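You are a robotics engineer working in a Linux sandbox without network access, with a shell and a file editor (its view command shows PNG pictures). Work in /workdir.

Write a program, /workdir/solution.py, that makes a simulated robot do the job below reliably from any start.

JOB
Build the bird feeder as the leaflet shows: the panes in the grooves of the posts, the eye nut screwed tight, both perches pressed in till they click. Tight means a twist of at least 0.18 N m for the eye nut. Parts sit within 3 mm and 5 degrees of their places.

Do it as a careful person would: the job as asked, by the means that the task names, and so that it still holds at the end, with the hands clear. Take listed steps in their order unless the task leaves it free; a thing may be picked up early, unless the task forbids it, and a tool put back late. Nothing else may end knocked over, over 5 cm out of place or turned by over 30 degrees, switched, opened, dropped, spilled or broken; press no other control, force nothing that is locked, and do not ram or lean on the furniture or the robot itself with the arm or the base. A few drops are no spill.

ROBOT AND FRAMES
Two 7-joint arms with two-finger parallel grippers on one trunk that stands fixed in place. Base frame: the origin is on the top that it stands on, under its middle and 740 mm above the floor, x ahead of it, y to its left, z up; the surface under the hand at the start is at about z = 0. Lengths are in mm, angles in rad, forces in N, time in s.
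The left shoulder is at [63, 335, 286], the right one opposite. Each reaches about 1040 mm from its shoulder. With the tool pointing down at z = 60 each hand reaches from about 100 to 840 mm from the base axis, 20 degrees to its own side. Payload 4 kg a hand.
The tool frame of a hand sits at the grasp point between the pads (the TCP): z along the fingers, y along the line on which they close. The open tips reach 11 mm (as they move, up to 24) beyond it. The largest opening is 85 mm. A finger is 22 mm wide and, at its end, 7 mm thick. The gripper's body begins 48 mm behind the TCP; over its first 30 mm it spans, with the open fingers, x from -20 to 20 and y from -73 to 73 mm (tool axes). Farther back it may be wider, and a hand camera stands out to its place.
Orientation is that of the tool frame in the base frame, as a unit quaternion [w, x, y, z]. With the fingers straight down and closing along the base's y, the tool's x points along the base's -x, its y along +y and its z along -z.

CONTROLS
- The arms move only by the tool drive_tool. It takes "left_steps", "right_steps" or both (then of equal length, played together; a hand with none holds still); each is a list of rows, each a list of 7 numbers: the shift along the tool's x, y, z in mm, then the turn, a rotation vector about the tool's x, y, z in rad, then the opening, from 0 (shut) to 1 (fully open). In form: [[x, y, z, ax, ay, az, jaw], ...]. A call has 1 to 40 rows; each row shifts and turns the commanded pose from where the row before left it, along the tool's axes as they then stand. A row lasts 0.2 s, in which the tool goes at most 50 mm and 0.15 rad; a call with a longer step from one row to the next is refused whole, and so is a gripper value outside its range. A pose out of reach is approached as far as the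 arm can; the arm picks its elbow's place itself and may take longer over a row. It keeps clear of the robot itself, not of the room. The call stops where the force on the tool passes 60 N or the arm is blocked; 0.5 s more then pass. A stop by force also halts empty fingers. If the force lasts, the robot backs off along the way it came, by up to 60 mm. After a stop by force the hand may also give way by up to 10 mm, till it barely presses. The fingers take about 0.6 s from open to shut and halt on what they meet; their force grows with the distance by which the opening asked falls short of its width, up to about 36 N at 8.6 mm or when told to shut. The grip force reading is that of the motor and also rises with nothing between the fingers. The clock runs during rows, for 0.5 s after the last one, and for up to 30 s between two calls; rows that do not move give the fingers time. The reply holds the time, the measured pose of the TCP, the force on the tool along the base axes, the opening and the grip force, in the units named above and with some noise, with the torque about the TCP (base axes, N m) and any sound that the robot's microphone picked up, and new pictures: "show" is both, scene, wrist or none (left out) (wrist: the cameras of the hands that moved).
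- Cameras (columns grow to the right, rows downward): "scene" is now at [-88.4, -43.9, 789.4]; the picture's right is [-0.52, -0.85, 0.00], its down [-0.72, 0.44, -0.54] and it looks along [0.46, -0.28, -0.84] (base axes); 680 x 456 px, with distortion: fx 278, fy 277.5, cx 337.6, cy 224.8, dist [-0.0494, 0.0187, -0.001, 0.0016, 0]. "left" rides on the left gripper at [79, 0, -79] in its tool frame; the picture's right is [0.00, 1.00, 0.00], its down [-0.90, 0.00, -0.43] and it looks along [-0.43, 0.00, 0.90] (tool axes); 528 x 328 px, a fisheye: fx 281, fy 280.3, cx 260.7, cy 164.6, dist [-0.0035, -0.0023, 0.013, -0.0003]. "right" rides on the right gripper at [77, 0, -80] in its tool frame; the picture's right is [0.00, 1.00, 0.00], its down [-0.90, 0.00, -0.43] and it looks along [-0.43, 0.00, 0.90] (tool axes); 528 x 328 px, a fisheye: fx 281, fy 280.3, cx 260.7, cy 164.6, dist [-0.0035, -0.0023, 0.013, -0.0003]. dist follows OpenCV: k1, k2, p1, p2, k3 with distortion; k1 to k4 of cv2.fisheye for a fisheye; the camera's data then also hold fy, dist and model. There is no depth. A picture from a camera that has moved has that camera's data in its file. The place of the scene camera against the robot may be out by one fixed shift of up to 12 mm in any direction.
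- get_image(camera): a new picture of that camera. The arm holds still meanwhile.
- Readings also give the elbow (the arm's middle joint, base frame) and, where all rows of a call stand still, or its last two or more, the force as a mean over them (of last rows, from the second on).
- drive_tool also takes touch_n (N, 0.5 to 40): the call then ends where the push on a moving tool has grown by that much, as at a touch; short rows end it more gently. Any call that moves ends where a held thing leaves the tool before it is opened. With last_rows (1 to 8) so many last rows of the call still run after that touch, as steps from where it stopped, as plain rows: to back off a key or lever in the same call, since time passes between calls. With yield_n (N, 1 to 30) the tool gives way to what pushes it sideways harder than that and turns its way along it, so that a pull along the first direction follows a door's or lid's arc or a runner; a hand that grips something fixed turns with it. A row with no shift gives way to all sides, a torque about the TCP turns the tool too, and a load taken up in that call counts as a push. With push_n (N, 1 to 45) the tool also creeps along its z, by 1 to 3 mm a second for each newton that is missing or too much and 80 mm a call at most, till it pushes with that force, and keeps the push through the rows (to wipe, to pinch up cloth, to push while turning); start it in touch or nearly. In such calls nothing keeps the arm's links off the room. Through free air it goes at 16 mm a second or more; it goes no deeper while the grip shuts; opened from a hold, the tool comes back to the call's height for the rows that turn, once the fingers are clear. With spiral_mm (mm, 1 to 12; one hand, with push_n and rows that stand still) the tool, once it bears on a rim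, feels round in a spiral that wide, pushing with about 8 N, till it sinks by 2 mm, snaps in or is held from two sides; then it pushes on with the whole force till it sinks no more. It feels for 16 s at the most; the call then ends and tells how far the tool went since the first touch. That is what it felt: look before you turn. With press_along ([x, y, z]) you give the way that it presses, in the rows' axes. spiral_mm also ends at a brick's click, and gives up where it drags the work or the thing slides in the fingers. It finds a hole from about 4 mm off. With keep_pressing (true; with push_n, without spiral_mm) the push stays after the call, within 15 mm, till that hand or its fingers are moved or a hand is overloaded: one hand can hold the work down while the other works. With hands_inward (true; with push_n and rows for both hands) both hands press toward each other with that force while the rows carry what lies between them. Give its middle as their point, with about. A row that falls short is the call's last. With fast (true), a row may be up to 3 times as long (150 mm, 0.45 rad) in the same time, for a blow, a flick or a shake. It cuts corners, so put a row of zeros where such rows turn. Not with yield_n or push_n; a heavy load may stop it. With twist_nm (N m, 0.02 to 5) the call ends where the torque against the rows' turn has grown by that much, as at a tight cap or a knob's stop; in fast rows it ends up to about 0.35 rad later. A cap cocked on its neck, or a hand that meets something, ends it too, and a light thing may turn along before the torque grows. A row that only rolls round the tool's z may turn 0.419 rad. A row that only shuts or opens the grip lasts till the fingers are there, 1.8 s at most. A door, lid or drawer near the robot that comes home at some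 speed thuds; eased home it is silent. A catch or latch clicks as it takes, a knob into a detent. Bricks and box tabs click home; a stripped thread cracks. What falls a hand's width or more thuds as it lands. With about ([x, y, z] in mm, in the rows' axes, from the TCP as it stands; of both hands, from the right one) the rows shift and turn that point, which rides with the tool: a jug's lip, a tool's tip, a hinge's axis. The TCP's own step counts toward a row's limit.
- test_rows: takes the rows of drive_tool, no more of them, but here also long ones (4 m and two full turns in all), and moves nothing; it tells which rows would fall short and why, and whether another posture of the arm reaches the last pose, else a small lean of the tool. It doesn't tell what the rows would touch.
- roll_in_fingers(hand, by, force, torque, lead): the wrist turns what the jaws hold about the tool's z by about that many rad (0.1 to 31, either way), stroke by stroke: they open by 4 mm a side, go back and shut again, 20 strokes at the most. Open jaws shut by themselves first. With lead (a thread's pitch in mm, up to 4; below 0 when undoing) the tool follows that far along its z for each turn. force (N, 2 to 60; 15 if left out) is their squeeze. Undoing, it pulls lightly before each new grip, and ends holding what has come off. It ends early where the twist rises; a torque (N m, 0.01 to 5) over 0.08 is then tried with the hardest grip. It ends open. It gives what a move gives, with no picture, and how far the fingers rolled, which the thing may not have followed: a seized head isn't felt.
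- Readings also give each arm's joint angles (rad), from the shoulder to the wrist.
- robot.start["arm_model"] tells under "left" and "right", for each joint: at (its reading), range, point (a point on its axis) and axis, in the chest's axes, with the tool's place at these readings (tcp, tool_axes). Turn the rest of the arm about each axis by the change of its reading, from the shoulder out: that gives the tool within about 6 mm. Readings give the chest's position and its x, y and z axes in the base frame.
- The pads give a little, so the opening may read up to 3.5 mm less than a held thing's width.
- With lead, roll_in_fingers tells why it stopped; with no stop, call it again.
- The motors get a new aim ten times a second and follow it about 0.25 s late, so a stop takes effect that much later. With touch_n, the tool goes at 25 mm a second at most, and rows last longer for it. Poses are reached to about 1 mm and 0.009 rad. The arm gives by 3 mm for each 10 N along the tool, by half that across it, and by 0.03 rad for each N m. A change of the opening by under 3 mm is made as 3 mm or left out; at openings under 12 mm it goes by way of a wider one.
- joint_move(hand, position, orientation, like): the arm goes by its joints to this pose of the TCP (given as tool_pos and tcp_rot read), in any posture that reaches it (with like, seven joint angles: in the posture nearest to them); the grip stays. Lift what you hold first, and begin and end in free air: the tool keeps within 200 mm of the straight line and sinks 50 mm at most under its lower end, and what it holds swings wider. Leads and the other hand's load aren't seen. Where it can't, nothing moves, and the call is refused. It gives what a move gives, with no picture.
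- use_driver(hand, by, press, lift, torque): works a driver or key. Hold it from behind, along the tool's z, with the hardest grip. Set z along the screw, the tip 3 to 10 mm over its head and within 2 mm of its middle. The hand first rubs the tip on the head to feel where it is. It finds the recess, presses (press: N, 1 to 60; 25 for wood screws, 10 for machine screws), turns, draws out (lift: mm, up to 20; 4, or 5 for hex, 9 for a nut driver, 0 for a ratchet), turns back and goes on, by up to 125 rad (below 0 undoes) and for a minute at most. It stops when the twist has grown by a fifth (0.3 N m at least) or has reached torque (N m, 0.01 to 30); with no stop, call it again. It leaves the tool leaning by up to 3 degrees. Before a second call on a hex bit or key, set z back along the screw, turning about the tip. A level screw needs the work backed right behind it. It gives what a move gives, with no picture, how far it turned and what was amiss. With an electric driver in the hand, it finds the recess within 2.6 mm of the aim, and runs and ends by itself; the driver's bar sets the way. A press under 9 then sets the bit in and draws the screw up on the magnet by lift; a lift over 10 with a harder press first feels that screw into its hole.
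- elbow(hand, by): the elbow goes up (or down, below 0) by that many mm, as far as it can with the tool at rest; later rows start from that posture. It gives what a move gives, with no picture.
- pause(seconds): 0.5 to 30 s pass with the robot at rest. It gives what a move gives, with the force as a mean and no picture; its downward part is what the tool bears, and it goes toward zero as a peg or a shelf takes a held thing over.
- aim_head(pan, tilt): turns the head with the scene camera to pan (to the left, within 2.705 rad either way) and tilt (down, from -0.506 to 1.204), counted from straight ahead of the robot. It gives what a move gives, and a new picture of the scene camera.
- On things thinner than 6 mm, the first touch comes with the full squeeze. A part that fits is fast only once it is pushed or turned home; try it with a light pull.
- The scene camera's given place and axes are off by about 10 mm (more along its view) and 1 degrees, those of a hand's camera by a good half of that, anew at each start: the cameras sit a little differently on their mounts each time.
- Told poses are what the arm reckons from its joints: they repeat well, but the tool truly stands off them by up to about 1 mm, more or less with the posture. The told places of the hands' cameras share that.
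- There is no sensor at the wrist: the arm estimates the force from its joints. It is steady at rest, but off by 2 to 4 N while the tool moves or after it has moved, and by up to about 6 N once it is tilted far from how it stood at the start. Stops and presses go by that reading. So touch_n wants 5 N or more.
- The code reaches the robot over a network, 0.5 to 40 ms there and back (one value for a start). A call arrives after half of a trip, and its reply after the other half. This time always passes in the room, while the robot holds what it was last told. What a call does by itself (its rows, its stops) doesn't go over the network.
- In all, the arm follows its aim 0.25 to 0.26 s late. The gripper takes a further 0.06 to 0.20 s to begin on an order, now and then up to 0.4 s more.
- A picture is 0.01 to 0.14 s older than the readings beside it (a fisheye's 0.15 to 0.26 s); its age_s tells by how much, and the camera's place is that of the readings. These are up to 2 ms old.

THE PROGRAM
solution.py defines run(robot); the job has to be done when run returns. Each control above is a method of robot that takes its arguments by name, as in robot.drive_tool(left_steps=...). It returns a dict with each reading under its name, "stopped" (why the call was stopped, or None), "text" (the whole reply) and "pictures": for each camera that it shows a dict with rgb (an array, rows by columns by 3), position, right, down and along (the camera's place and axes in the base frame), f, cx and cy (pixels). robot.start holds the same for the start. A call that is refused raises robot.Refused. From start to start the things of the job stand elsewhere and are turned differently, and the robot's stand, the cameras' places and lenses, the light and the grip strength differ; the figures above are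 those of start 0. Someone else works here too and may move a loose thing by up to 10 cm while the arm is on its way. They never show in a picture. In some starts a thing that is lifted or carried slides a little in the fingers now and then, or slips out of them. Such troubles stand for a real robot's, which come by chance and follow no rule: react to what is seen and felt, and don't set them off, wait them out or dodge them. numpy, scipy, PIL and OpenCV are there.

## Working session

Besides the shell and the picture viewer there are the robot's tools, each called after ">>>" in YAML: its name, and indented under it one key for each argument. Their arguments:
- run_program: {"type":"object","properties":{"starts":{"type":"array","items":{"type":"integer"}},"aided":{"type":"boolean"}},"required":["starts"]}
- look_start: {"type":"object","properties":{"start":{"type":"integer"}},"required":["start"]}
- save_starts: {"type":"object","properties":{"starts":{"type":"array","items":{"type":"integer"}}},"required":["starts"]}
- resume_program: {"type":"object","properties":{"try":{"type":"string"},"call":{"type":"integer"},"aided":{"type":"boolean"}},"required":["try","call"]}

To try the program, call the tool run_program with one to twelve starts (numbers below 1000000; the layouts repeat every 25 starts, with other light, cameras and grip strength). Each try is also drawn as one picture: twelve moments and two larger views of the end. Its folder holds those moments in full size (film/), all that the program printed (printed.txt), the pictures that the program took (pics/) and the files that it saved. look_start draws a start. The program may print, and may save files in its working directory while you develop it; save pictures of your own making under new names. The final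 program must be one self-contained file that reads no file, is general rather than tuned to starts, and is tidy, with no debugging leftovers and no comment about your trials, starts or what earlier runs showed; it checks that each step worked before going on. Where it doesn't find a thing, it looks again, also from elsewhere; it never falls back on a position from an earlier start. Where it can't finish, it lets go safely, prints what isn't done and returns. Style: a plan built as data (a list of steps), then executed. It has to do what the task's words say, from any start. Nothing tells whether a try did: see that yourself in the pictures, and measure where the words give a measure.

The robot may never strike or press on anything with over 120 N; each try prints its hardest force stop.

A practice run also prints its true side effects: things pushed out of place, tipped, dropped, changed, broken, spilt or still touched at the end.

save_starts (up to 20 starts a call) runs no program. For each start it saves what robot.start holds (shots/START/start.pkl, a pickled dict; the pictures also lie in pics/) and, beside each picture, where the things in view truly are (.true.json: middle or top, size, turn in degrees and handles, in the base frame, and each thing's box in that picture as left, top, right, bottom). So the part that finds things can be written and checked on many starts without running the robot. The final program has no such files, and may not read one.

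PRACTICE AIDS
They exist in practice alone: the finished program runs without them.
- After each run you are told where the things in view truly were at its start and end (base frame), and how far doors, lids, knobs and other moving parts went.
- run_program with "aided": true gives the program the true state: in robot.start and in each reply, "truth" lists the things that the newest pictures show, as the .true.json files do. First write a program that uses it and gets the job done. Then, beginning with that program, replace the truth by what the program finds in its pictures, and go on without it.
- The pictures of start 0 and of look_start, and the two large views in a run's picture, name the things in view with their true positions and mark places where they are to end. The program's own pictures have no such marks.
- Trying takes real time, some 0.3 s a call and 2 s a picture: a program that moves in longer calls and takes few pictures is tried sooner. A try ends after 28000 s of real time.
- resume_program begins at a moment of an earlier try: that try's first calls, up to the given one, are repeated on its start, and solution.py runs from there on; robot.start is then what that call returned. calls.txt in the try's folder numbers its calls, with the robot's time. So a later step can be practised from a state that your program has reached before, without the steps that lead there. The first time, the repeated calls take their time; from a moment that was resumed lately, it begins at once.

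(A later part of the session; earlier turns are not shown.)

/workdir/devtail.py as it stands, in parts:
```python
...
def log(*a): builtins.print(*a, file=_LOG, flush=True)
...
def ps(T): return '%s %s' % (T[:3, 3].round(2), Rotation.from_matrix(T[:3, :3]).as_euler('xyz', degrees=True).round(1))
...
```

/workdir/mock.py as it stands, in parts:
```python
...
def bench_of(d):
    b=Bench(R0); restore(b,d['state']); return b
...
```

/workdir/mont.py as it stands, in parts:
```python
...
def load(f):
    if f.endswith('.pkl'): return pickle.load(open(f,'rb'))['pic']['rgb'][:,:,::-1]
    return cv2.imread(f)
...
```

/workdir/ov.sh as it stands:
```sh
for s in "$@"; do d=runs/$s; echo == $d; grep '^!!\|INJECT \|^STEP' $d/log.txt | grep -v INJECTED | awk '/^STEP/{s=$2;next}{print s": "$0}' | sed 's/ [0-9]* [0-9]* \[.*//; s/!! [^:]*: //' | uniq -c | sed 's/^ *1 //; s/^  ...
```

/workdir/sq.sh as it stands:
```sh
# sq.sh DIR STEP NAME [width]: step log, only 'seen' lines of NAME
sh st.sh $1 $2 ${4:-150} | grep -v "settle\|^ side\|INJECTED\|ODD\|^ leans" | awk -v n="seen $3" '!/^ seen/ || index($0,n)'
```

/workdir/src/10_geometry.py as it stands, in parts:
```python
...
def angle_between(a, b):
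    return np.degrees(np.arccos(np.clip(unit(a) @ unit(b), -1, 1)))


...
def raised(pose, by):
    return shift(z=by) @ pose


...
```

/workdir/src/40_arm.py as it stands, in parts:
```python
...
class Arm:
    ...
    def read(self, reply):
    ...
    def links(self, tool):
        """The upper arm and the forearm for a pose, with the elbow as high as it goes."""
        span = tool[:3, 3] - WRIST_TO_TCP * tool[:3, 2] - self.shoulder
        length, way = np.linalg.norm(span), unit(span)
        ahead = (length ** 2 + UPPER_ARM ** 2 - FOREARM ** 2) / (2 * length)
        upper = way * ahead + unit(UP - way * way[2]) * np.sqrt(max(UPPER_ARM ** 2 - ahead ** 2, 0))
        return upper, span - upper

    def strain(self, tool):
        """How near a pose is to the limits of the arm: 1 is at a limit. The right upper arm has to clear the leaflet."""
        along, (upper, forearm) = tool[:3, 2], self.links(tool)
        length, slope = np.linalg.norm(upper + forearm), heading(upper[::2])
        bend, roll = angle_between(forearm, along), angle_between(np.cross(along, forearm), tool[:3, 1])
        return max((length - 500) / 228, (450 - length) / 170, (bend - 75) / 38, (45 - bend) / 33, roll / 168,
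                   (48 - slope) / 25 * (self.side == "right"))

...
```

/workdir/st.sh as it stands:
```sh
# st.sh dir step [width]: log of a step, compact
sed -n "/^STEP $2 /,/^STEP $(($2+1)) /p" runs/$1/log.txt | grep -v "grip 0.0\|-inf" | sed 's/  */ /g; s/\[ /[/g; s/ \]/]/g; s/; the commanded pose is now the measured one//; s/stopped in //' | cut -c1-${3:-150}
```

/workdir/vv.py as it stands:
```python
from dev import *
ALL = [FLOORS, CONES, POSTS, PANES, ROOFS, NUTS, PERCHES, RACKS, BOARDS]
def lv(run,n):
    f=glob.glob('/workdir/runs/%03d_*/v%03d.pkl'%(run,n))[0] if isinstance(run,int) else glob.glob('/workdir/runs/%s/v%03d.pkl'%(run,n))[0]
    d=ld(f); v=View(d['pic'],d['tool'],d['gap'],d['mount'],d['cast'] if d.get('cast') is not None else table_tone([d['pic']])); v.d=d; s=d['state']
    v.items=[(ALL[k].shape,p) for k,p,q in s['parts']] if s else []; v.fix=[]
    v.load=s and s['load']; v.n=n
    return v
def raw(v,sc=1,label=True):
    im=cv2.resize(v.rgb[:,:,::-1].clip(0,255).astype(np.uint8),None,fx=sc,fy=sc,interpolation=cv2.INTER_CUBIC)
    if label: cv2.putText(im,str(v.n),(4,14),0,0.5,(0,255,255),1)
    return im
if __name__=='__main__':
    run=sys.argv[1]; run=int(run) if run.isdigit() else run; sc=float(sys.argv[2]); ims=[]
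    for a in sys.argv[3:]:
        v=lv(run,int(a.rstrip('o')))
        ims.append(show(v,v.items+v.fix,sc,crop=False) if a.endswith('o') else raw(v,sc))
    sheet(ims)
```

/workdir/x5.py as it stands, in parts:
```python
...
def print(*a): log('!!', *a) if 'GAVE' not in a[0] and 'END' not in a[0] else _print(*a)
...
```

View /workdir/v/a.png

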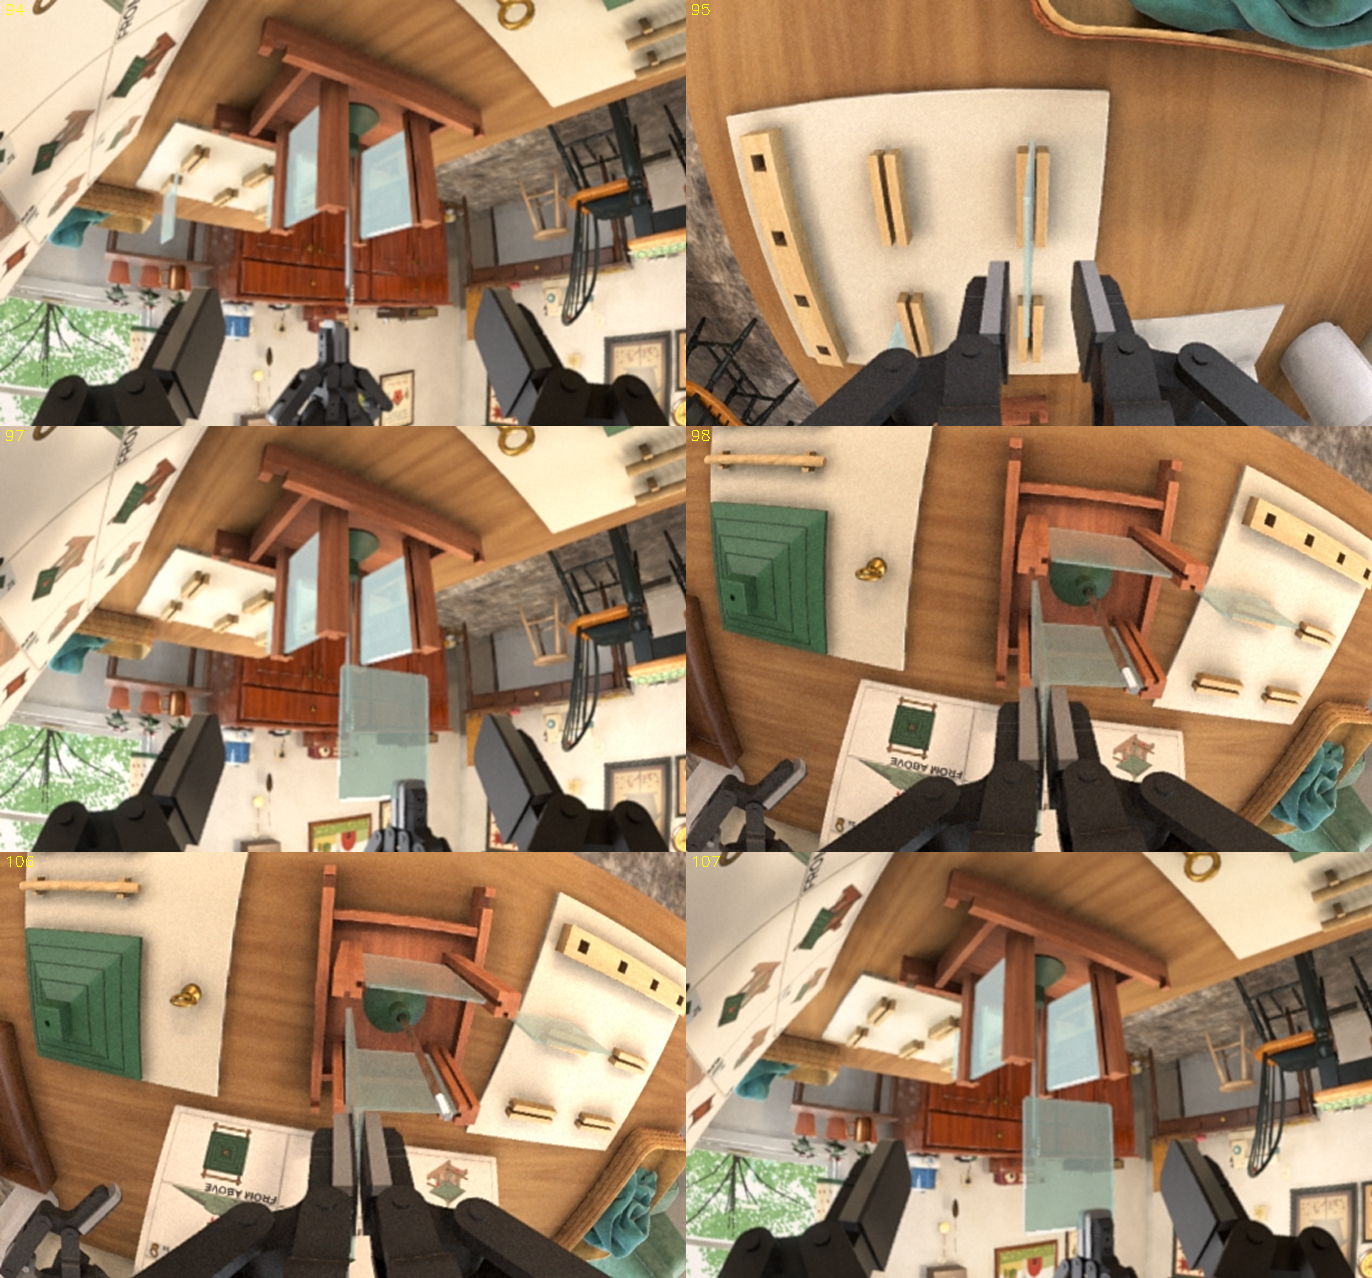

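```bash
cd /workdir; sh sq.sh 056_start190 13 pane 170 | grep -v "leaflet\|^ push\|elbow" | awk '/row 16/{f=1} f' | grep -v "\[0.[0-9] -0.[0-9] [0-9.]*\]$" | cut -c1-165 | head -70
```

```text
 [616 t1336] heard: thud | row 16 (right hand): the held thing left the tool
!! slide pane 4 into its grooves: the part slipped out of the fingers
 seen pane v[152, 153, 154] 0.29 moved [-20.1 90.94 -87.55] [11.6 7. -3.1] -> [543.61 -279.79 30.56] [1.1 -0.2 -1.2]
 seen pane v[152, 153, 154] 1.00 moved [116.47 26.45 -127.32] [-38.2 -76.5 42.8] -> [685.37 -344.49 20.1] [90.1 26.6 -89.]
 seen pane v[155, 156, 157] 1.00 moved [0.33 0.34 0.22] [-0.3 0.2 -1.6] -> [685.15 -344.05 19.95] [-90.3 -28.2 90.8]
 shove [0.84 25.99 0.02] [0. 0. 0.] [541.54 -340.23 33.72] [-179.9 45.1 -91.8]
 shoved [1.36 25.53 0.38] [-0.3 -3.2 -2.]
!! slide pane 4 into its grooves: no grip fits the pane
 seen pane v[161, 162, 163] 0.60 moved [3.66 2.82 2.14] [2.1 -3. -0.3] -> [682.96 -339.51 19.19] [-89.8 -28.5 94.3]
 seen pane v[164, 165, 166] 1.00 moved [-8.92 15.23 -1.97] [-1.4 3.3 28.3] -> [584.93 -341.48 0.87] [89.6 -0.2 90.9]
 shove [0.55 25.99 0.06] [0. 0. 0.] [542.96 -318.11 33.48] [-179.9 45.1 -91.1]
 shoved [0.54 26.21 0.72] [-0.1 -0.5 -1.7]
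!! slide pane 4 into its grooves: no grip fits the pane
 seen pane v[170, 171, 172] 1.00 moved [-0.08 -0.35 -0.11] [-0.1 0. -0.2] -> [685.02 -340.01 1.9] [-90.5 -0.3 90.9]
 drag [17.11 -10.36 -0.01] [635.03 -340.35 29.96] [-180. -25. -90.]
 bears 6.7 [-0.23 0.45 -0.66] [-2.8 3.3 7.3]
 dragged [17.07 -7.75 -0.56] [-2.8 3. 4.6]
!! slide pane 4 into its grooves: no grip fits the pane
 seen pane v[173, 174, 175] 0.75 moved [-2.34 -0.35 -4.52] [-0.3 0.4 0.2] -> [689.57 -342.28 2.27] [-90.8 -0.1 90.5]
 drag [9.64 -17.52 -0.04] [639.58 -338.65 28.36] [155. 0. -0.]
 bears 7.2 [0.22 0.55 -2.56] [-2.6 3.7 6.5]
 dragged [10.22 -13.45 -2.56] [-4.9 6.7 5.9]
!! slide pane 4 into its grooves: no grip fits the pane
 seen pane v[176, 177, 178] 1.00 moved [-1.4 -0.04 -6.53] [-0.1 0.2 -0.3] -> [696.11 -343.63 2.39] [-90.9 -0.4 90.3]
 drag [9.64 -17.52 -0.04] [645.75 -344.11 30.09] [180. -25. 30.]
 bears 7.1 [0.35 -0.59 -0.89] [-2. 1.9 7.7]
 dragged [10.05 -13.89 -0.99] [-1.6 6.9 8.3]
!! slide pane 4 into its grooves: no grip fits the pane
 seen pane v[179, 180, 181] 1.00 moved [-1.34 0.01 -2.12] [0.1 0.1 0.1] -> [698.24 -344.95 2.4] [-90.8 -0.3 90.2]
 drag [9.64 -17.52 -0.04] [647.88 -345.31 30.15] [180. -25. 30.]
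 bears 9.1 [0.92 -0.09 -1.35] [-3.2 0.9 9.4]
 dragged [11.12 -13.19 -0.95] [-1.7 4.9 9.9]
!! slide pane 4 into its grooves: no grip fits the pane
 seen pane v[182, 183, 184] 1.00 moved [-2.85 0.16 -2.59] [-0.1 0.6 -0.2] -> [700.84 -347.79 2.26] [-90.9 -0.5 89.6]
 grip 3.0 right -0.91 36 [691.48 -347.84 17.] [-179.5 -20.9 -0.6] [601.42 -763.36 18.14] [-179.5 -20.9 -38.8] 0
 seen pane v[185] 1.00 moved [-0.15 0.37 -0.12] [0.3 -0. -0.3] -> [600.73 -347.17 1.04] [89.4 -0.2 89.5]
 [733 t1786] touch [690.1, -348.4, 22.3] f [-0.9, -0.3, -2.6] m [-0.02, 0.01, -0.1] row 10 (right hand)
 gripped 85.2 [0.69 0.13 -6.51]
!! slide pane 4 into its grooves: the fingers missed the pane
 seen pane v[186, 187, 188] 1.00 moved [0.25 -0.42 0.25] [-0.3 0.1 0.1] -> [600.99 -346.92 0.62] [89.1 -0.3 89.6]
 seen pane v[189, 190, 191] 1.00 moved [-0. 0.31 -0.07] [0.4 -0. -0.2] -> [600.91 -346.92 0.93] [89.4 -0.1 89.6]
 grip 3.0 right -2.65 36 [691.63 -347.65 16.73] [-179.8 -20.6 -0.5] [578.11 -777.94 16.58] [179.8 -19.4 -78.6] 0
 seen pane v[192] 1.00 moved [-0.06 0.13 -0.2] [0. 0. 0.1] -> [600.71 -346.98 1.06] [89.4 -0.2 89.6]
 [754 t1838] touch [689.8, -347.9, 22.1] f [1.1, 0.8, 0.8] m [-0.21, 0.33, -0.1] row 10 (right hand)
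 gripped 0.0 [7.11 0.93 -15.89]
!! slide pane 4 into its grooves: the fingers missed the pane
 seen pane v[193, 194, 195] 0.56 moved [-3.57 -0.85 5.35] [-0.9 3.4 -0.] -> [606.04 -350.58 0.25] [88.6 -0.2 93.]
 seen pane v[196, 197, 198] 1.00 moved [36.48 1.04 -0.28] [1.1 2.1 0.3] -> [703.43 -305.31 1.89] [90.3 0.4 -84.9]
 grip 3.0 right -1.39 18 [683.45 -307.17 13.66] [-179.6 -0.3 5.1] [544.31 -250.01 110.] [25.1 -89.8 -116.3] 60
 seen pane v[199] 0.98 moved [-0.11 0.18 0.61] [0. -0. -0.3] -> [604.44 -314.23 1.56] [89.7 -0.1 95.1]
 [777 t1889] touch [684.5, -307.4, 18.8] f [-0.2, 1.8, 0.4] m [-0.17, 0.3, -0.09] row 10 (right hand)
 gripped 85.2 [0.72 0.45 -6.28]
!! slide pane 4 into its grooves: the fingers missed the pane
 seen pane v[200, 201, 202] 1.00 moved [0.5 -0.33 -0.33] [-0. -0.1 -0.] -> [604.06 -313.76 1.23] [89.7 -0.1 95.]
 seen pane v[203, 204, 205] 1.00 moved [-0.33 0.39 -0.31] [-0. 0.1 -0.1] -> [603.78 -314.11 1.62] [89.7 0. 95.1]
 grip 3.0 right -1.39 18 [683.4 -307.03 13.92] [180. -0.3 5.1] [544.31 -250.01 110.] [25.1 -89.8 -116.3] 60
 seen pane v[206] 0.97 moved [-0.17 0.07 0.59] [0. 0.1 0.2] -> [604.38 -314.23 1.7] [89.7 -0.2 95.1]
 [799 t1937] touch [684.4, -307.1, 19.0] f [-1.5, 2.8, -1.6] m [-0.36, 0.12, -0.14] row 10 (right hand)
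 gripped 0.0 [4.01 0.88 -18.13]
!! slide pane 4 into its grooves: the fingers missed the pane
 seen pane v[207, 208, 209] 0.60 moved [-0.29 -1.02 2.58] [-0.5 2.2 0.] -> [606.99 -314.29 0.69] [89.2 -0.2 97.3]
 seen pane v[210, 211, 212] 1.00 moved [32.46 0.42 -0.5] [0.4 2.2 0.6] -> [701. -265.68 2.04] [90.5 0.7 -80.5]
 grip 3.0 right -1.39 18 [681.2 -269.14 13.74] [-179.3 -0.5 9.5] [544.31 -250.01 110.] [25.1 -89.8 -116.3] 60
 seen pane v[213] 0.96 moved [-0.02 -0.04 -0.12] [-0.5 -0.1 -0.7] -> [602.26 -282.2 1.15] [89. 0.1 99.4]
 [821 t1985] touch [680.3, -264.6, 41.2] f [-1.1, -1.5, 0.7] m [0.2, 0.31, -0.08] row 4 (right hand)
 gripped 85.2 [0.74 -3.95 -27.64]
!! slide pane 4 into its grooves: the fingers missed the pane
!! GAVE UP at 13 slide pane 4 into its grooves
STEP 14 set the roof on after call 825 t 1989.3 cpu 424
```

```bash
cd /workdir; sh st.sh 056_start190 13 170 | grep "seen board" | cut -c26-170; python - <<'E'
import pickle
for v in (8,100,152,170,185,192,199,213):
    d=pickle.load(open('/workdir/runs/056_start190/v%03d.pkl'%v,'rb'))
    print(v,[(t['name'],t['centre'],t['yaw']) for t in d['truth'] or [] if max(t['size'])>250 and 'leaf' not in t['name']][:3])
E
python vv.py 056_start190 1.3 171o 185o 199o 213o
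```

```text
 v[127] 0.99 moved [-0.16 1.46 -0.55] [0. -0.1 0.] -> [527.38 -503.23 -0.14] [0.1 -0.1 -2.]
 v[132] 0.98 moved [0. -0.09 0.57] [-0. 0.1 -0.] -> [527.34 -504.66 0.22] [0. -0. -2.]Traceback (most recent call last):
  File "<stdin>", line 4, in <module>
KeyError: 'size'
```

View /workdir/v/a.png

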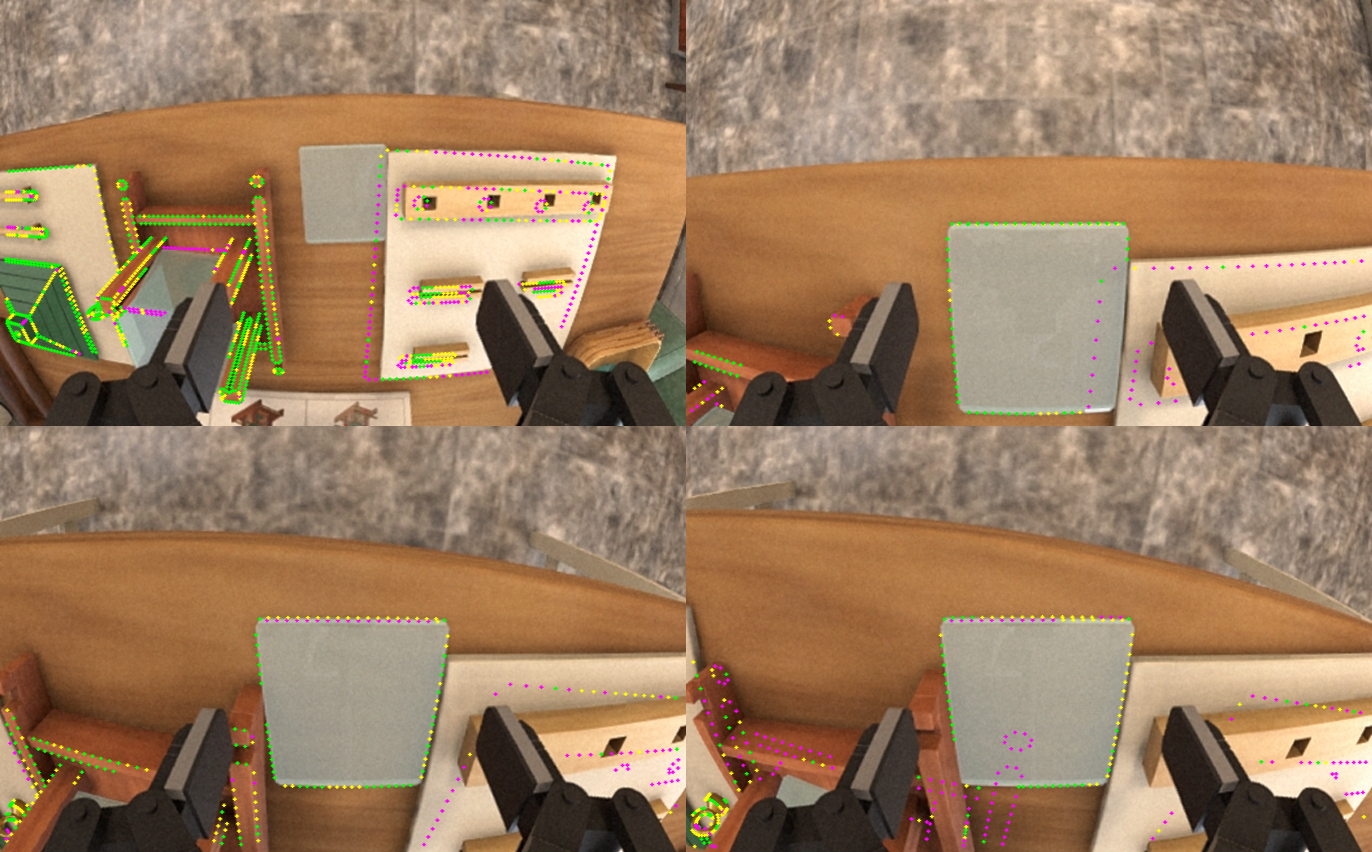

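```bash
cd /workdir; sh ov.sh 056_start189; grep -n "STEP\|drag\|bears" runs/056_start189/log.txt | sed 's/  */ /g' | cut -c1-130 | sed -n 9,24p; python vv.py 056_start189 1.3 51o 53o 62o 66o; grep -h gripped runs/05[56]*/log.txt | sed 's/[][]//g' | awk '{e=sqrt($3*$3+$4*$4+$5*$5); if (e>2.6 && $2>1 && $2<84) printf "%s:%.1f ", $2,e}'; sh st.sh 056_start197 15 200 | grep -v "^ seen\|leaflet" | head -40
```

```text
== runs/056_start189
7: INJECT post;2x 8: INJECT post;14x 9: no grip fits the post;9: !! GAVE UP at 9 set post 4 in its socket
86:STEP 8 set post 3 in its socket after call 123 t 275.6 cpu 37
131:STEP 9 set post 4 in its socket after call 200 t 458.1 cpu 62
134: drag [-10.38 -17.1 -0.01] [ 588.33 -518.34 52.93] [ 180. -25. -150.]
136: bears 6.6 [ 0.67 0.44 -0.93] [-2.6 -0.3 6.1]
137: dragged [ -6.03 -13.16 -0.43] [2.9 4.4 7.1]
143: drag [-10.38 -17.1 -0.01] [ 588.31 -518.93 53.44] [ 180. -25. -150.]
147: bears 6.3 [ 0.29 -0.37 -1.34] [-1.2 0.5 4.5]
148: dragged [ -8.31 -15.57 -1.04] [1.4 3.9 6.3]
154: drag [-10.38 -17.1 -0.01] [ 588.34 -518.85 53.47] [ 180. -25. -150.]
157: bears 7.8 [ 0.86 0.85 -1.37] [-2.7 -0.2 7.1]
158: dragged [ -6.84 -13.25 -0.97] [1.7 4.5 6.7]
164: drag [-10.38 -17.1 -0.01] [ 588.3 -519.26 53.28] [ 180. -25. -150.]
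167: bears 7.4 [ 0.5 -1.24 -1.48] [-2.1 0.4 7.5]
168: dragged [ -7. -14.94 -0.98] [2.3 5.1 6.6]
174: drag [-10.38 -17.1 -0.01] [ 588.25 -519.26 53.14] [ 180. -25. -150.]
178: bears 6.9 [ 0.75 -0.24 -1.04] [-1. 0.1 6.5]
80.8:3.3 80.8:2.8 27.5:2.9 80.9:2.6 27.6:3.7 80.9:3.1 80.9:3.0 27.5:2.8 80.7:2.8 51.3:17.5 27.6:2.7 27.3:2.6 27.6:2.8 27.6:2.9 81.1:2.8 80.7:3.0 23.7:13.7 27.5:2.8 STEP 15 start the eye nut on the rod after call 382 t 824.8 cpu 97
 grip 3.0 right 5.99 0 [503.24 -15.53 48.18] [-179.7 -0.1 88.] [525.26 -190.47 237.24] [180. -0.1 -65.6] 0.0
 gripped 5.5 [-0.51 0.6 0.04]
INJECT eye nut 21 30 [524.95 -182.67 294.34] [0.1 0.2 121.8]
!! start the eye nut on the rod: INJECTED
 grip 3.0 right 2.52 53 [538.07 -62.9 34.25] [168.3 12.1 74.7] [590.45 -737.57 33.44] [180. 6. -178.7] 0.0
 gripped 19.1 [-0.2 -0.31 -0.07]
 held eye nut v[116] 0.69 moved [-0.09 0.47 1.91] [-4.9 0.1 0.] -> [586.52 -737.42 24.69] [77.2 0. -88.3] 1.9 2.0 2.0
 held eye nut v[117] 0.69 moved [0.01 0.04 -0.15] [0.1 0.1 0.] -> [588.08 -737.77 24.14] [82. -0.3 -88.4] 3.9 3.1 0.0
 [426 t929] touch [590.4, -738.2, 34.0] f [-1.2, 0.3, 0.8] m [0.03, -0.35, 0.05] row 7 (right hand)
 entered True 0.93 [-1.2 0.3 0.8] [0. 0.] [0.5 0.93 0.08]
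 grip 3.0 right 1.85 8 [554.91 -742.13 30.] [-172.9 -37.7 -6.2] [554.34 -722.27 32.6] [-178. 53. 137.3] 0.0
 gripped 27.5 [-0.17 0.08 2.81]
 [449 t993] ODD right [-0.6, 0.5, -0.2, 2.1, 2.1, 0.4, 0.3] [544.3, -619.0, 146.6]
 [450 t995] ODD right [-0.8, 0.9, -0.3, 2.0, 2.8, 0.8, 0.3] [555.7, -724.3, 46.5]
 [451 t996] ODD right [-0.8, 0.9, -0.3, 2.0, 2.8, 0.8, 0.3] [555.7, -724.2, 46.1]
 held eye nut v[125] 0.63 moved [-0.17 -0.43 -0.14] [0. 0.1 0.] -> [566.37 -735.17 16.98] [-12. -1.2 -134.] -1.1 -2.2 0.0
 [452 t998] ODD right [-0.8, 1.0, -0.3, 2.0, 2.8, 0.8, 0.3] [555.6, -724.1, 35.1]
 [453 t1000] touch [556.0, -724.2, 32.0] f [-1.5, 0.2, 1.9] m [-0.05, -0.11, 0.29] row 7 (right hand) | ODD right [-0.8, 1.0, -0.3, 2.0, 2.8, 0.8, 0.3] [556.0, -724.2, 32.0]
 entered True 0.88 [-1.5 0.2 1.9] [0. 0.] [0.05 -0.47 0.79]
 [454 t1000] ODD right [-0.8, 1.0, -0.3, 2.0, 2.8, 0.8, 0.3] [556.0, -724.1, 31.7]
 [455 t1002] ODD right [-0.8, 0.9, -0.3, 2.1, 2.8, 0.9, 0.3] [536.1, -704.4, 53.2]
 [456 t1004] ODD right [-0.6, 0.4, -0.1, 2.1, 2.4, 0.3, 0.6] [537.0, -703.6, 242.9]
 [457 t1010] ODD right [-0.2, 0.9, 1.2, 0.9, 2.3, -1.7, -0.7] [576.1, -638.5, 248.3]
 [458 t1012] ODD right [-0.2, 0.9, 1.2, 0.9, 2.3, -1.7, -0.7] [576.2, -638.2, 249.1]
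 [459 t1016] ODD right [-0.1, 1.0, 1.5, 1.2, 2.0, -1.5, -2.5] [577.2, -705.4, 256.0]
 [460 t1017] ODD right [-0.1, 1.0, 1.5, 1.2, 2.0, -1.5, -2.5] [577.3, -705.3, 256.2]
 [461 t1020] right hand out of reach, approached as far as the arm can: row 6 (row 6: joint 7 at its end (1 is at the shoulder); short by 3.0 mm and 0.105 rad) | ODD right [-0.1, 1.2, 2.0, 1.1, 1.6, -
 [462 t1020] right hand out of reach, approached as far as the arm can: row 1 (row 1: joint 7 at its end (1 is at the shoulder); short by 16.0 mm and 0.0 rad) | ODD right [-0.1, 1.3, 2.0, 1.1, 1.6, -1
!! start the eye nut on the rod: the right hand did not get where it was sent
 [463 t1021] right hand out of reach, approached as far as the arm can: row 1 (row 1: joint 7 at its end (1 is at the shoulder); short by 4.0 mm and 0.122 rad) | ODD right [-0.1, 1.3, 2.0, 1.1, 1.6, -
 [464 t1022] right hand out of reach, approached as far as the arm can: row 1 (row 1: joint 7 at its end (1 is at the shoulder); short by 15.0 mm and 0.0 rad) | ODD right [-0.1, 1.2, 2.0, 1.1, 1.6, -1
!! start the eye nut on the rod: the right hand did not get where it was sent
 [465 t1023] right hand out of reach, approached as far as the arm can: row 1 (row 1: joint 7 at its end (1 is at the shoulder); short by 4.0 mm and 0.122 rad) | ODD right [-0.1, 1.2, 2.0, 1.1, 1.6, -
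 [466 t1024] right hand out of reach, approached as far as the arm can: row 1 (row 1: joint 7 at its end (1 is at the shoulder); short by 12.0 mm and 0.0 rad) | ODD right [-0.1, 1.2, 2.0, 1.1, 1.6, -2
!! start the eye nut on the rod: the right hand did not get where it was sent
 [467 t1025] right hand out of reach, approached as far as the arm can: row 1 (row 1: joint 7 at its end (1 is at the shoulder); short by 4.0 mm and 0.122 rad) | ODD right [-0.1, 1.2, 2.0, 1.1, 1.6, -
 [468 t1025] right hand out of reach, approached as far as the arm can: row 1 (row 1: joint 7 at its end (1 is at the shoulder); short by 12.0 mm and 0.0 rad) | ODD right [-0.2, 1.2, 2.0, 1.1, 1.6, -2
!! start the eye nut on the rod: the right hand did not get where it was sent
 [469 t1026] right hand out of reach, approached as far as the arm can: row 1 (row 1: joint 7 at its end (1 is at the shoulder); short by 4.0 mm and 0.122 rad) | ODD right [-0.2, 1.2, 2.0, 1.1, 1.6, -
```

View /workdir/v/a.png

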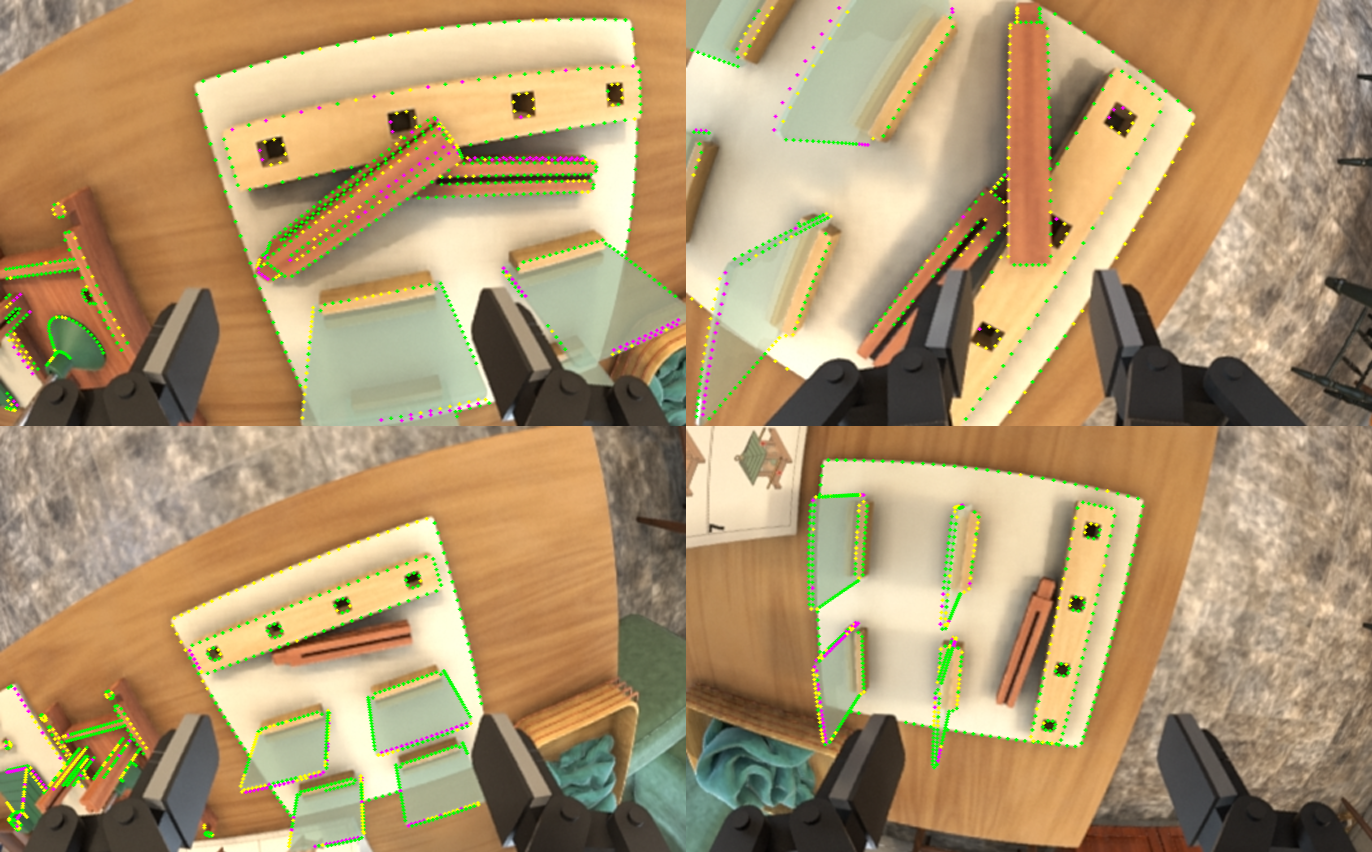

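```bash
cd /workdir; python - <<'E'
import glob,re,numpy as np
for f in sorted(glob.glob('runs/0[4-9]*/log.txt')):
    L=open(f).read().split('\n'); out=[]
    for i,l in enumerate(L):
        if l.startswith('   drag ['):
            way=np.array(re.search(r'\[(.*?)\]',l)[1].split(),float)
            name=None
            for m in L[i:i+30]:
                if 'no grip fits the' in m and not name: name=m.split('fits the ')[1]
                elif name and m.startswith('   seen '+name) and 'moved' in m and float(m.split('] ')[1].split()[0])>0.55:
                    mv=np.array(re.search(r'moved \[(.*?)\]',m)[1].split(),float); out.append('%s %.0f/%.0f'%(name,np.linalg.norm(mv),np.linalg.norm(way))); break
    if out: print(f[5:-8],out[:6])
E
cat m6.py | head -50; cat src/40_arm.py
```

```text
041_start105 ['eye nut 1/20', 'eye nut 3/20', 'eye nut 1/20', 'eye nut 2/20', 'eye nut 2/20', 'eye nut 17/20']
042_start105 ['eye nut 1/20', 'eye nut 1/20', 'eye nut 3/20', 'eye nut 1/20', 'eye nut 4/20', 'eye nut 2/20']
048_start162 ['pane 6/20', 'pane 1/20', 'pane 2/20', 'pane 0/20', 'pane 1/20', 'pane 1/20']
048_start171 ['pane 9/20', 'pane 19/20', 'pane 7/20', 'pane 1/20', 'pane 1/20', 'pane 1/20']
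055_start176 ['pane 4/20', 'pane 1/20', 'pane 1/20', 'pane 1/20', 'pane 2/20', 'pane 41/20']
055_start181 ['pane 16/20', 'pane 1/20', 'pane 2/20', 'pane 1/20', 'pane 2/20', 'pane 20/20']
055_start187 ['pane 16/20', 'pane 58/60']
055_start188 ['perch 5/20', 'perch 2/20', 'perch 2/20']
056_start189 ['post 2/20', 'post 0/20', 'post 0/20', 'post 0/20', 'post 0/20', 'post 0/20']
056_start190 ['pane 5/20', 'pane 7/20', 'pane 3/20', 'pane 4/20']
056_start195 ['pane 19/20']
056_start198 ['pane 24/20']
# ladder incl. drag on simulated drops: m6.py file kind [every] | case...
from mock import *
import dev
VERB[0]=False; os.environ['ORDER']='B'
C=ld(sys.argv[1]); kind=dict(cone=CONES,post=POSTS,pane=PANES,roof=ROOFS,nut=NUTS,perch=PERCHES)[sys.argv[2]]
class Found(Exception): pass
def nt(what,*a):
    if what in('drag','shove'): raise Found(*a)
dev.note=nt
def setup(i):
    c=C[i]; b=Bench(R0)
    for p,(pose,seat,home) in zip(b.parts,c['all']): p.pose,p.seat,p.home,p.lost=pose,seat,pose if seat is None else home,False
    b.leaflet.pose=b.leaflet.home=shift(355,-250)
    part=b.parts[c['part']]; part.home=c['all'][c['part']][2]; part.pose=c['pose']
    b.left.pose=b.left.aim=b.left.parked; b.right.pose=b.right.aim=upright((500,-300,330),180); return b,part
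def try_drag(b,part):
    for side in ('right','left'):
        b.arm=getattr(b,side)
        try: make_room(b,part)
        except Found as f:
            away,tool=f.args; b.arm.gap=b.arm.opening=0; m=go(b,backed_off(tool,25)); th=b.leaflet if tool[0,3]<385 and away[0,3]<0 else b.floor; m+='L'*(th is b.leaflet); b.put(th,shift(*away[:3,3]*.85)@th.pose); b.arm.pose=b.arm.aim=backed_off(away@tool)
            if part.kind is not NUTS:
                import dropsim; part.pose=dropsim.drop(b.things(part),part.kind.shape,raised(part.pose,1),np.zeros(3),np.random.default_rng(0))
            return 'shove%s%s'%(side[0],m)
    for side in part.kind.hands:
        b.arm=getattr(b,side)
        try: drag(b,part)
        except Found as f:
            way,tool=f.args; b.arm.gap=b.arm.opening=0; m=go(b,raised(tool,12)); part.pose=shift(*way)@part.pose; b.arm.pose=b.arm.aim=shift(*way)@raised(tool,15)
            return 'drag%s%.0f%s'%(side[0],np.linalg.norm(way),m)
    return 'NODRAG'
def run1(i):
    b,part=setup(i); t=time.time(); out=[]; m=part.middle; ax=part.pose[:3,0 if kind is PERCHES else 2]
    d='%d m%s f%s tilt %.0f hd %.0f ny %.0f'%(i,m.round().astype(int).tolist(),apply(inv(nearest_turn(FLOORS,b.floor.pose,UPRIGHT)),m)[:2].round().astype(int).tolist(),angle_between(ax,UP),heading(ax),angle_between(part.pose[:3,1],UP))
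    if m[2]<-20: return 'OFF',d,0
    for _ in range(10):
        if not b.loose(kind): break
        was,r=simulate(b,kind)
        if r=='NOGRIP': r=try_drag(b,part)
        if not was: out.append(r)
        if r=='NODRAG': break
    return ' '.join(out)+('' if not b.loose(kind) or r=='NODRAG' else ' LOOP'),d,time.time()-t
if __name__=='__main__':
    b=Bench(R0); I=[i for i,c in enumerate(C) if b.parts[c['part']].kind is kind]
    I=I[::int(sys.argv[3])] if len(sys.argv)==4 else [int(a) for a in sys.argv[3:]] or I
    from multiprocessing import Pool
    import collections,re
    R=Pool(2).map(run1,I,1); pickle.dump(list(zip(I,R)),open('m6_%s.pkl'%sys.argv[2],'wb'))
    print(sys.argv[2],len(I),dict(collections.Counter(re.sub(r':([lr])\d+',r'\1',r[0]) for r in R)),'tmax %.0f'%max(r[2] for r in R))
    for r in [r for r in R if 'NO' in r[0] or 'LOOP' in r[0] or 'drag' in r[0]][:16]: print('  ',r[0][:60],r[1])


# ---------------------------------------------------------------- the arms

class Trouble(Exception):
    """A step did not go as planned."""
    weight = 1


class Blocked(Trouble):
    """A hand met something on its way."""
    weight = 4


class Dropped(Trouble):
    """What the hand held has left it."""


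FULL_GAP, UPPER_ARM, FOREARM, WRIST_TO_TCP = 85.0, 421.0, 314.0, 309.5
USUAL_POSTURE = [0.0, 0.6, 0.0, 1.2, 0.0, 1.4, 0.0]
GIVE = np.array([0.15, 0.15, 0.3])      # mm for each N along the tool's axes
CAMERA = shift(78, 0, -80) @ turn("y", -25.5) @ turn("z", 90)


def upright(place, yaw):
    """The tool pointing down; at yaw 0 its camera is on the robot's side."""
    return shift(*place) @ turn("z", yaw) @ DOWN


def looking(target, distance, yaw, pitch):
    """The tool's pose for a view of a point, along a heading and so far off the plumb line."""
    camera = turn("z", yaw) @ turn("y", 25.5 - pitch) @ DOWN @ CAMERA
    camera[:3, 3] = target - distance * camera[:3, 2]
    return camera @ inv(CAMERA)


class Arm:
    """Rows count from the pose last asked for, which the arm only comes near: the aim keeps track of it."""

    def __init__(self, robot, side, sounds):
        self.robot, self.side, self.sounds = robot, side, sounds
        self.shoulder = np.array([60.0, 330.0 if side == "left" else -330.0, 286.0])
        self.parked = upright((440, 480, 330) if side == "left" else (400, -600, 330), 180)
        self.mount, self.first_pictures, self.cast = np.zeros(6), [], None
        self.read(robot.start)
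        self.aim, self.landings = self.pose, 1
        self.opening = min(self.gap, FULL_GAP)

    def read(self, reply):
        w, x, y, z = reply[f"{self.side}_tcp_rot"]
        self.pose = shift(*reply[f"{self.side}_tool_pos"])
        self.pose[:3, :3] = Rotation.from_quat([x, y, z, w]).as_matrix()
        self.gap = reply[f"{self.side}_finger_gap"]
        self.force = np.array(reply[f"{self.side}_wrist_force"])
        self.moment = np.array(reply[f"{self.side}_moment"])
        self.sounds += [line for line in reply["text"].splitlines() if line.startswith("heard")]
        self.reply = reply
        return reply

    def links(self, tool):
        """The upper arm and the forearm for a pose, with the elbow as high as it goes."""
        span = tool[:3, 3] - WRIST_TO_TCP * tool[:3, 2] - self.shoulder
        length, way = np.linalg.norm(span), unit(span)
        ahead = (length ** 2 + UPPER_ARM ** 2 - FOREARM ** 2) / (2 * length)
        upper = way * ahead + unit(UP - way * way[2]) * np.sqrt(max(UPPER_ARM ** 2 - ahead ** 2, 0))
        return upper, span - upper

    def strain(self, tool):
        """How near a pose is to the limits of the arm: 1 is at a limit. The right upper arm has to clear the leaflet."""
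        along, (upper, forearm) = tool[:3, 2], self.links(tool)
        length, slope = np.linalg.norm(upper + forearm), heading(upper[::2])
        bend, roll = angle_between(forearm, along), angle_between(np.cross(along, forearm), tool[:3, 1])
        return max((length - 500) / 228, (450 - length) / 170, (bend - 75) / 38, (45 - bend) / 33, roll / 168,
                   (48 - slope) / 25 * (self.side == "right"))

    def posture(self, tool):
        """Place, lean and yaw, with the yaw counted so that the wrist never turns through its stop."""
        along = tool[:3, 2]
        lean = unit(np.cross(along, UP)) * np.radians(angle_between(-UP, along))
        bearing = heading(tool[:3, 3] - WRIST_TO_TCP * along - self.shoulder)
        yaw = heading(-(twist(np.r_[0, 0, 0, -lean]) @ tool)[:3, 0])
        return np.r_[tool[:3, 3], lean, bearing + (yaw - bearing) % 360]

    def between(self, a, b, step=40.0, swing=8.0):
        """The poses from a to b, in steps of so many mm and degrees at the most."""
        a, b = self.posture(a), self.posture(b)
        change = b - a
        turned = np.degrees(np.linalg.norm(change[3:6])) + abs(change[6])
        count = int(max(np.linalg.norm(change[:3]) / step, turned / swing)) + 1
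        return [twist(p[:6]) @ turn("z", p[6]) @ DOWN for p in a + np.outer(np.arange(1, count + 1) / count, change)]

    def play(self, rows, **options):
        """Plays rows of steps with the present opening; returns why they stopped, if they did."""
        for first in range(0, len(rows), 40):
            batch = [[*map(float, row), float(self.opening / FULL_GAP)] for row in rows[first:first + 40]]
            try:
                stopped = self.read(self.robot.drive_tool(**{f"{self.side}_steps": batch}, **options))["stopped"]
            except self.robot.Refused as refusal:
                raise Trouble(f"a move was refused ({refusal})") from refusal
            for row in batch:
                self.aim = self.aim @ twist(row)
            if stopped or "push_n" in options or self.error(self.aim) > 4:
                push = options.get("push_n", 0) * (not stopped) * np.array(options.get("press_along", UP))
                self.aim, self.landings = self.pose @ shift(*push * GIVE), int(not push.any())
            elif np.any(rows):
                self.landings += 1
                self.aim = blend(self.aim, self.pose, max(1 / self.landings, 0.2))
            if stopped and "left the tool" in stopped:
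                raise Dropped("the part slipped out of the fingers")
            if stopped:
                return stopped
        return None

    def follow(self, poses, **options):
        return self.play([untwist(inv(a) @ b) for a, b in zip([self.aim] + poses, poses)], **options)

    def path(self, goals, step):
        """Poses that go through the goals in straight lines, coming to rest at each."""
        poses = [self.aim]
        for goal in goals:
            poses += self.between(poses[-1], goal, step) + [goal]
        return poses[1:]

    def move(self, *goals, step=45.0, **options):
        return self.follow(self.path(goals, step), **options)

    def settle(self, goal):
        """If the hand is a little off the goal of its last move, it is given time, and then sent on by what is missing."""
        for waited in (False, True):
            if 1.5 < self.error(goal) < 15:
                self.aim, self.landings = (self.pose, 1) if waited else (self.aim, self.landings)
                note("settle", waited, (self.pose - goal)[:3, 3])
                if stopped := self.move(goal, touch_n=6):
                    return stopped
        return None

    def press(self, force, way=0 * UP, **options):
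        """Creeps down till the hand pushes with this force, and keeps that up on a way across."""
        rows, axes = int(np.linalg.norm(way) / 3) + 3, self.pose[:3, :3]
        return self.play([np.r_[way @ axes / rows, 0, 0, 0]] * rows, push_n=force, press_along=(-UP @ axes).tolist(), **options)

    def lift(self, height):
        """Goes straight up. After a press, the first part of the way only takes the load off the arm."""
        goal = self.pose[2, 3] + height
        for _ in range(8):
            if goal - self.pose[2, 3] > 2.5:
                self.move(raised(self.aim, goal - self.pose[2, 3]), step=4.0)
                self.aim, self.landings = self.pose, 1

    def lift_elbow(self):
        sag = self.shoulder[2] + self.links(self.pose)[0][2] - self.reply[f"{self.side}_elbow"][2]
        if sag > 8:
            self.read(self.robot.elbow(hand=self.side, by=float(sag)))
            note("elbow", sag, self.shoulder[2] + self.links(self.pose)[0][2] - self.reply[f"{self.side}_elbow"][2], self.pose, self.aim)
            self.aim, self.landings = self.pose, 0

    def unwind(self):
        """In free air, takes the arm by its joints to its usual posture: where it is or, failing that, where it parks."""
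        for goal in (self.pose, raised(self.parked, 40)):
            x, y, z, w = Rotation.from_matrix(goal[:3, :3]).as_quat().tolist()
            try:
                self.read(self.robot.joint_move(hand=self.side, position=goal[:3, 3].tolist(),
                                                orientation=[w, x, y, z], like=USUAL_POSTURE))
            except self.robot.Refused as refusal:
                note("refused", str(refusal))
                continue
            note("unwound", self.pose, self.reply[f"{self.side}_joint angles"])
            self.aim, self.landings = self.pose, 0
            return

    def error(self, goal):
        return np.linalg.norm(goal[:3, 3] - self.pose[:3, 3])

    def grip(self, opening):
        self.opening = opening
        self.play(np.zeros((1, 6)))

    def picture(self):
        self.play(np.zeros((1, 6)), show="wrist")
        picture = self.reply["pictures"][self.side]
        if len(self.first_pictures) < 3:
            self.first_pictures.append(picture)
            self.cast = table_tone(self.first_pictures)
        return View(picture, self.pose, self.gap, self.mount, self.cast)
```

```bash
cd /workdir; sh st.sh 056_start197 15 330 | grep -v "^ seen\|leaflet" | sed -n 50,62p | sed 's/right hand out of reach, approached as far as the arm can//; s/(1 is at the shoulder)//' | cut -c1-210; grep -n -B1 -A8 "FURNITURE =\|def furniture" src/20_parts.py; python - <<'E'
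from mock import *
from vv import lv
for n in (125,126,127,128):
    v=lv('056_start197',n); b=bench_of(v.d); T=v.tool
    al,(u,f)=T[:3,2],b.right.links(T)
    print(n,v.d['call'],ps(T),round(b.right.strain(T),2),round(angle_between(f,al)),[round(b.right.strain(raised(T,z)),2) for z in (20,40,60,100,150,200)], round(angle_between(np.cross(al, f), T[:3, 1])))
E
```

```text
 [476 t1032] : row 1 (row 1: joint 7 at its end ; short by 9.0 mm and 0.017 rad) | ODD right [-0.1, 1.2, 2.0, 1.0, 1.7, -1.9, -3.1] [560.2, -700.0, 294.6]
!! start the eye nut on the rod: the right hand did not get where it was sent
 [477 t1033] : row 1 (row 1: joint 7 at its end ; short by 5.0 mm and 0.122 rad) | ODD right [-0.1, 1.2, 2.0, 1.0, 1.7, -1.9, -3.1] [560.3, -699.8, 294.8]
 [478 t1034] : row 1 (row 1: joint 6, 7 at its end ; short by 11.0 mm and 0.0 rad) | ODD right [-0.2, 1.2, 2.1, 1.0, 1.5, -2.0, -3.1] [558.1, -698.8, 304.2]
 unwound [558. -698.4 304.6] [-176.2 -9.9 -66.9] [-0.4, 0.7, 0.4, 1.0, -0.3, 1.4, -0.4]
!! start the eye nut on the rod: the right hand did not get where it was sent
 grip 3.0 right 4.5 0 [564.9 -738.46 40.27] [-179.7 -0.2 45.] [525.6 -190.76 237.03] [179.8 0.1 -65.8] 0.0
 gripped 5.5 [0.68 0.19 -0.47]
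 held eye nut v[135] 0.93 moved [-0.6 0.17 -0.43] [0. -0.1 0.] -> [525.28 -191.15 214.91] [0.2 -0.1 114.3] 3.2 2.1 0.0
 [502 t1101] touch [525.4, -190.1, 241.0] f [0.1, -0.7, -0.5] m [0.25, -0.17, 0.08] row 8 (right hand)
 entered True 2.97 [0.1 -0.7 -0.5] [0. 0.] [0.63 -0.38 -1.03]
 inspected 0.85 [0.78 -0.11 2.67 -0.17 0.05 -29.43]
STEP 16 skip after call 507 t 1108.5 cpu 134
183-# Room that is kept for the leaflet on its stand, and for the basket and the tray beside it.
184:LEAFLET, FURNITURE = Shape([CREAM, GLASS, TABLE_WOOD]), Shape([CREAM, GLASS, TABLE_WOOD])
185-LEAFLET.solid(block((-225, -175), (-275, 275), (0, 275)), block((1,), (-275, 275), (0, 5)), skin=25)
186-FURNITURE.solid(block((120, 415), (-845, -657), (0, 100)), skin=25).solid(block((130, 425), (250, 380), (0, 48)), skin=25)
187-LEAFLET_FOOT = Shape(spacing=4.0).line((0, -150, 3.5), (0, 150, 3.5))
188-HANDS = {}
189-
190-
191-def hand(gap):
192-    gap = int(np.clip(round(gap / 2) * 2, 0, 86))
125 451 [ 555.7 -724.2   46.1] rpy [-177.9    52.85  137.65] 0.34 43 [np.float64(0.35), np.float64(0.36), np.float64(0.36), np.float64(0.49), np.float64(0.73), np.float64(0.96)] 4
126 458 [ 576.2 -638.2  249.1] rpy [-179.97   -3.57   83.91] 0.74 87 [np.float64(0.77), np.float64(0.81), np.float64(0.85), np.float64(0.94), np.float64(1.35), np.float64(1.43)] 117
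127 460 [ 577.3 -705.3  256.2] rpy [-179.97  -15.45  -35.74] 0.52 62 [np.float64(0.56), np.float64(0.6), np.float64(0.64), np.float64(0.73), np.float64(0.86), np.float64(1.0)] 0
128 481 [ 513.5 -725.6  249.4] rpy [ 179.88   -3.84 -155.85] 0.74 87 [np.float64(0.78), np.float64(0.82), np.float64(0.86), np.float64(0.95), np.float64(1.35), np.float64(1.43)] 117
```

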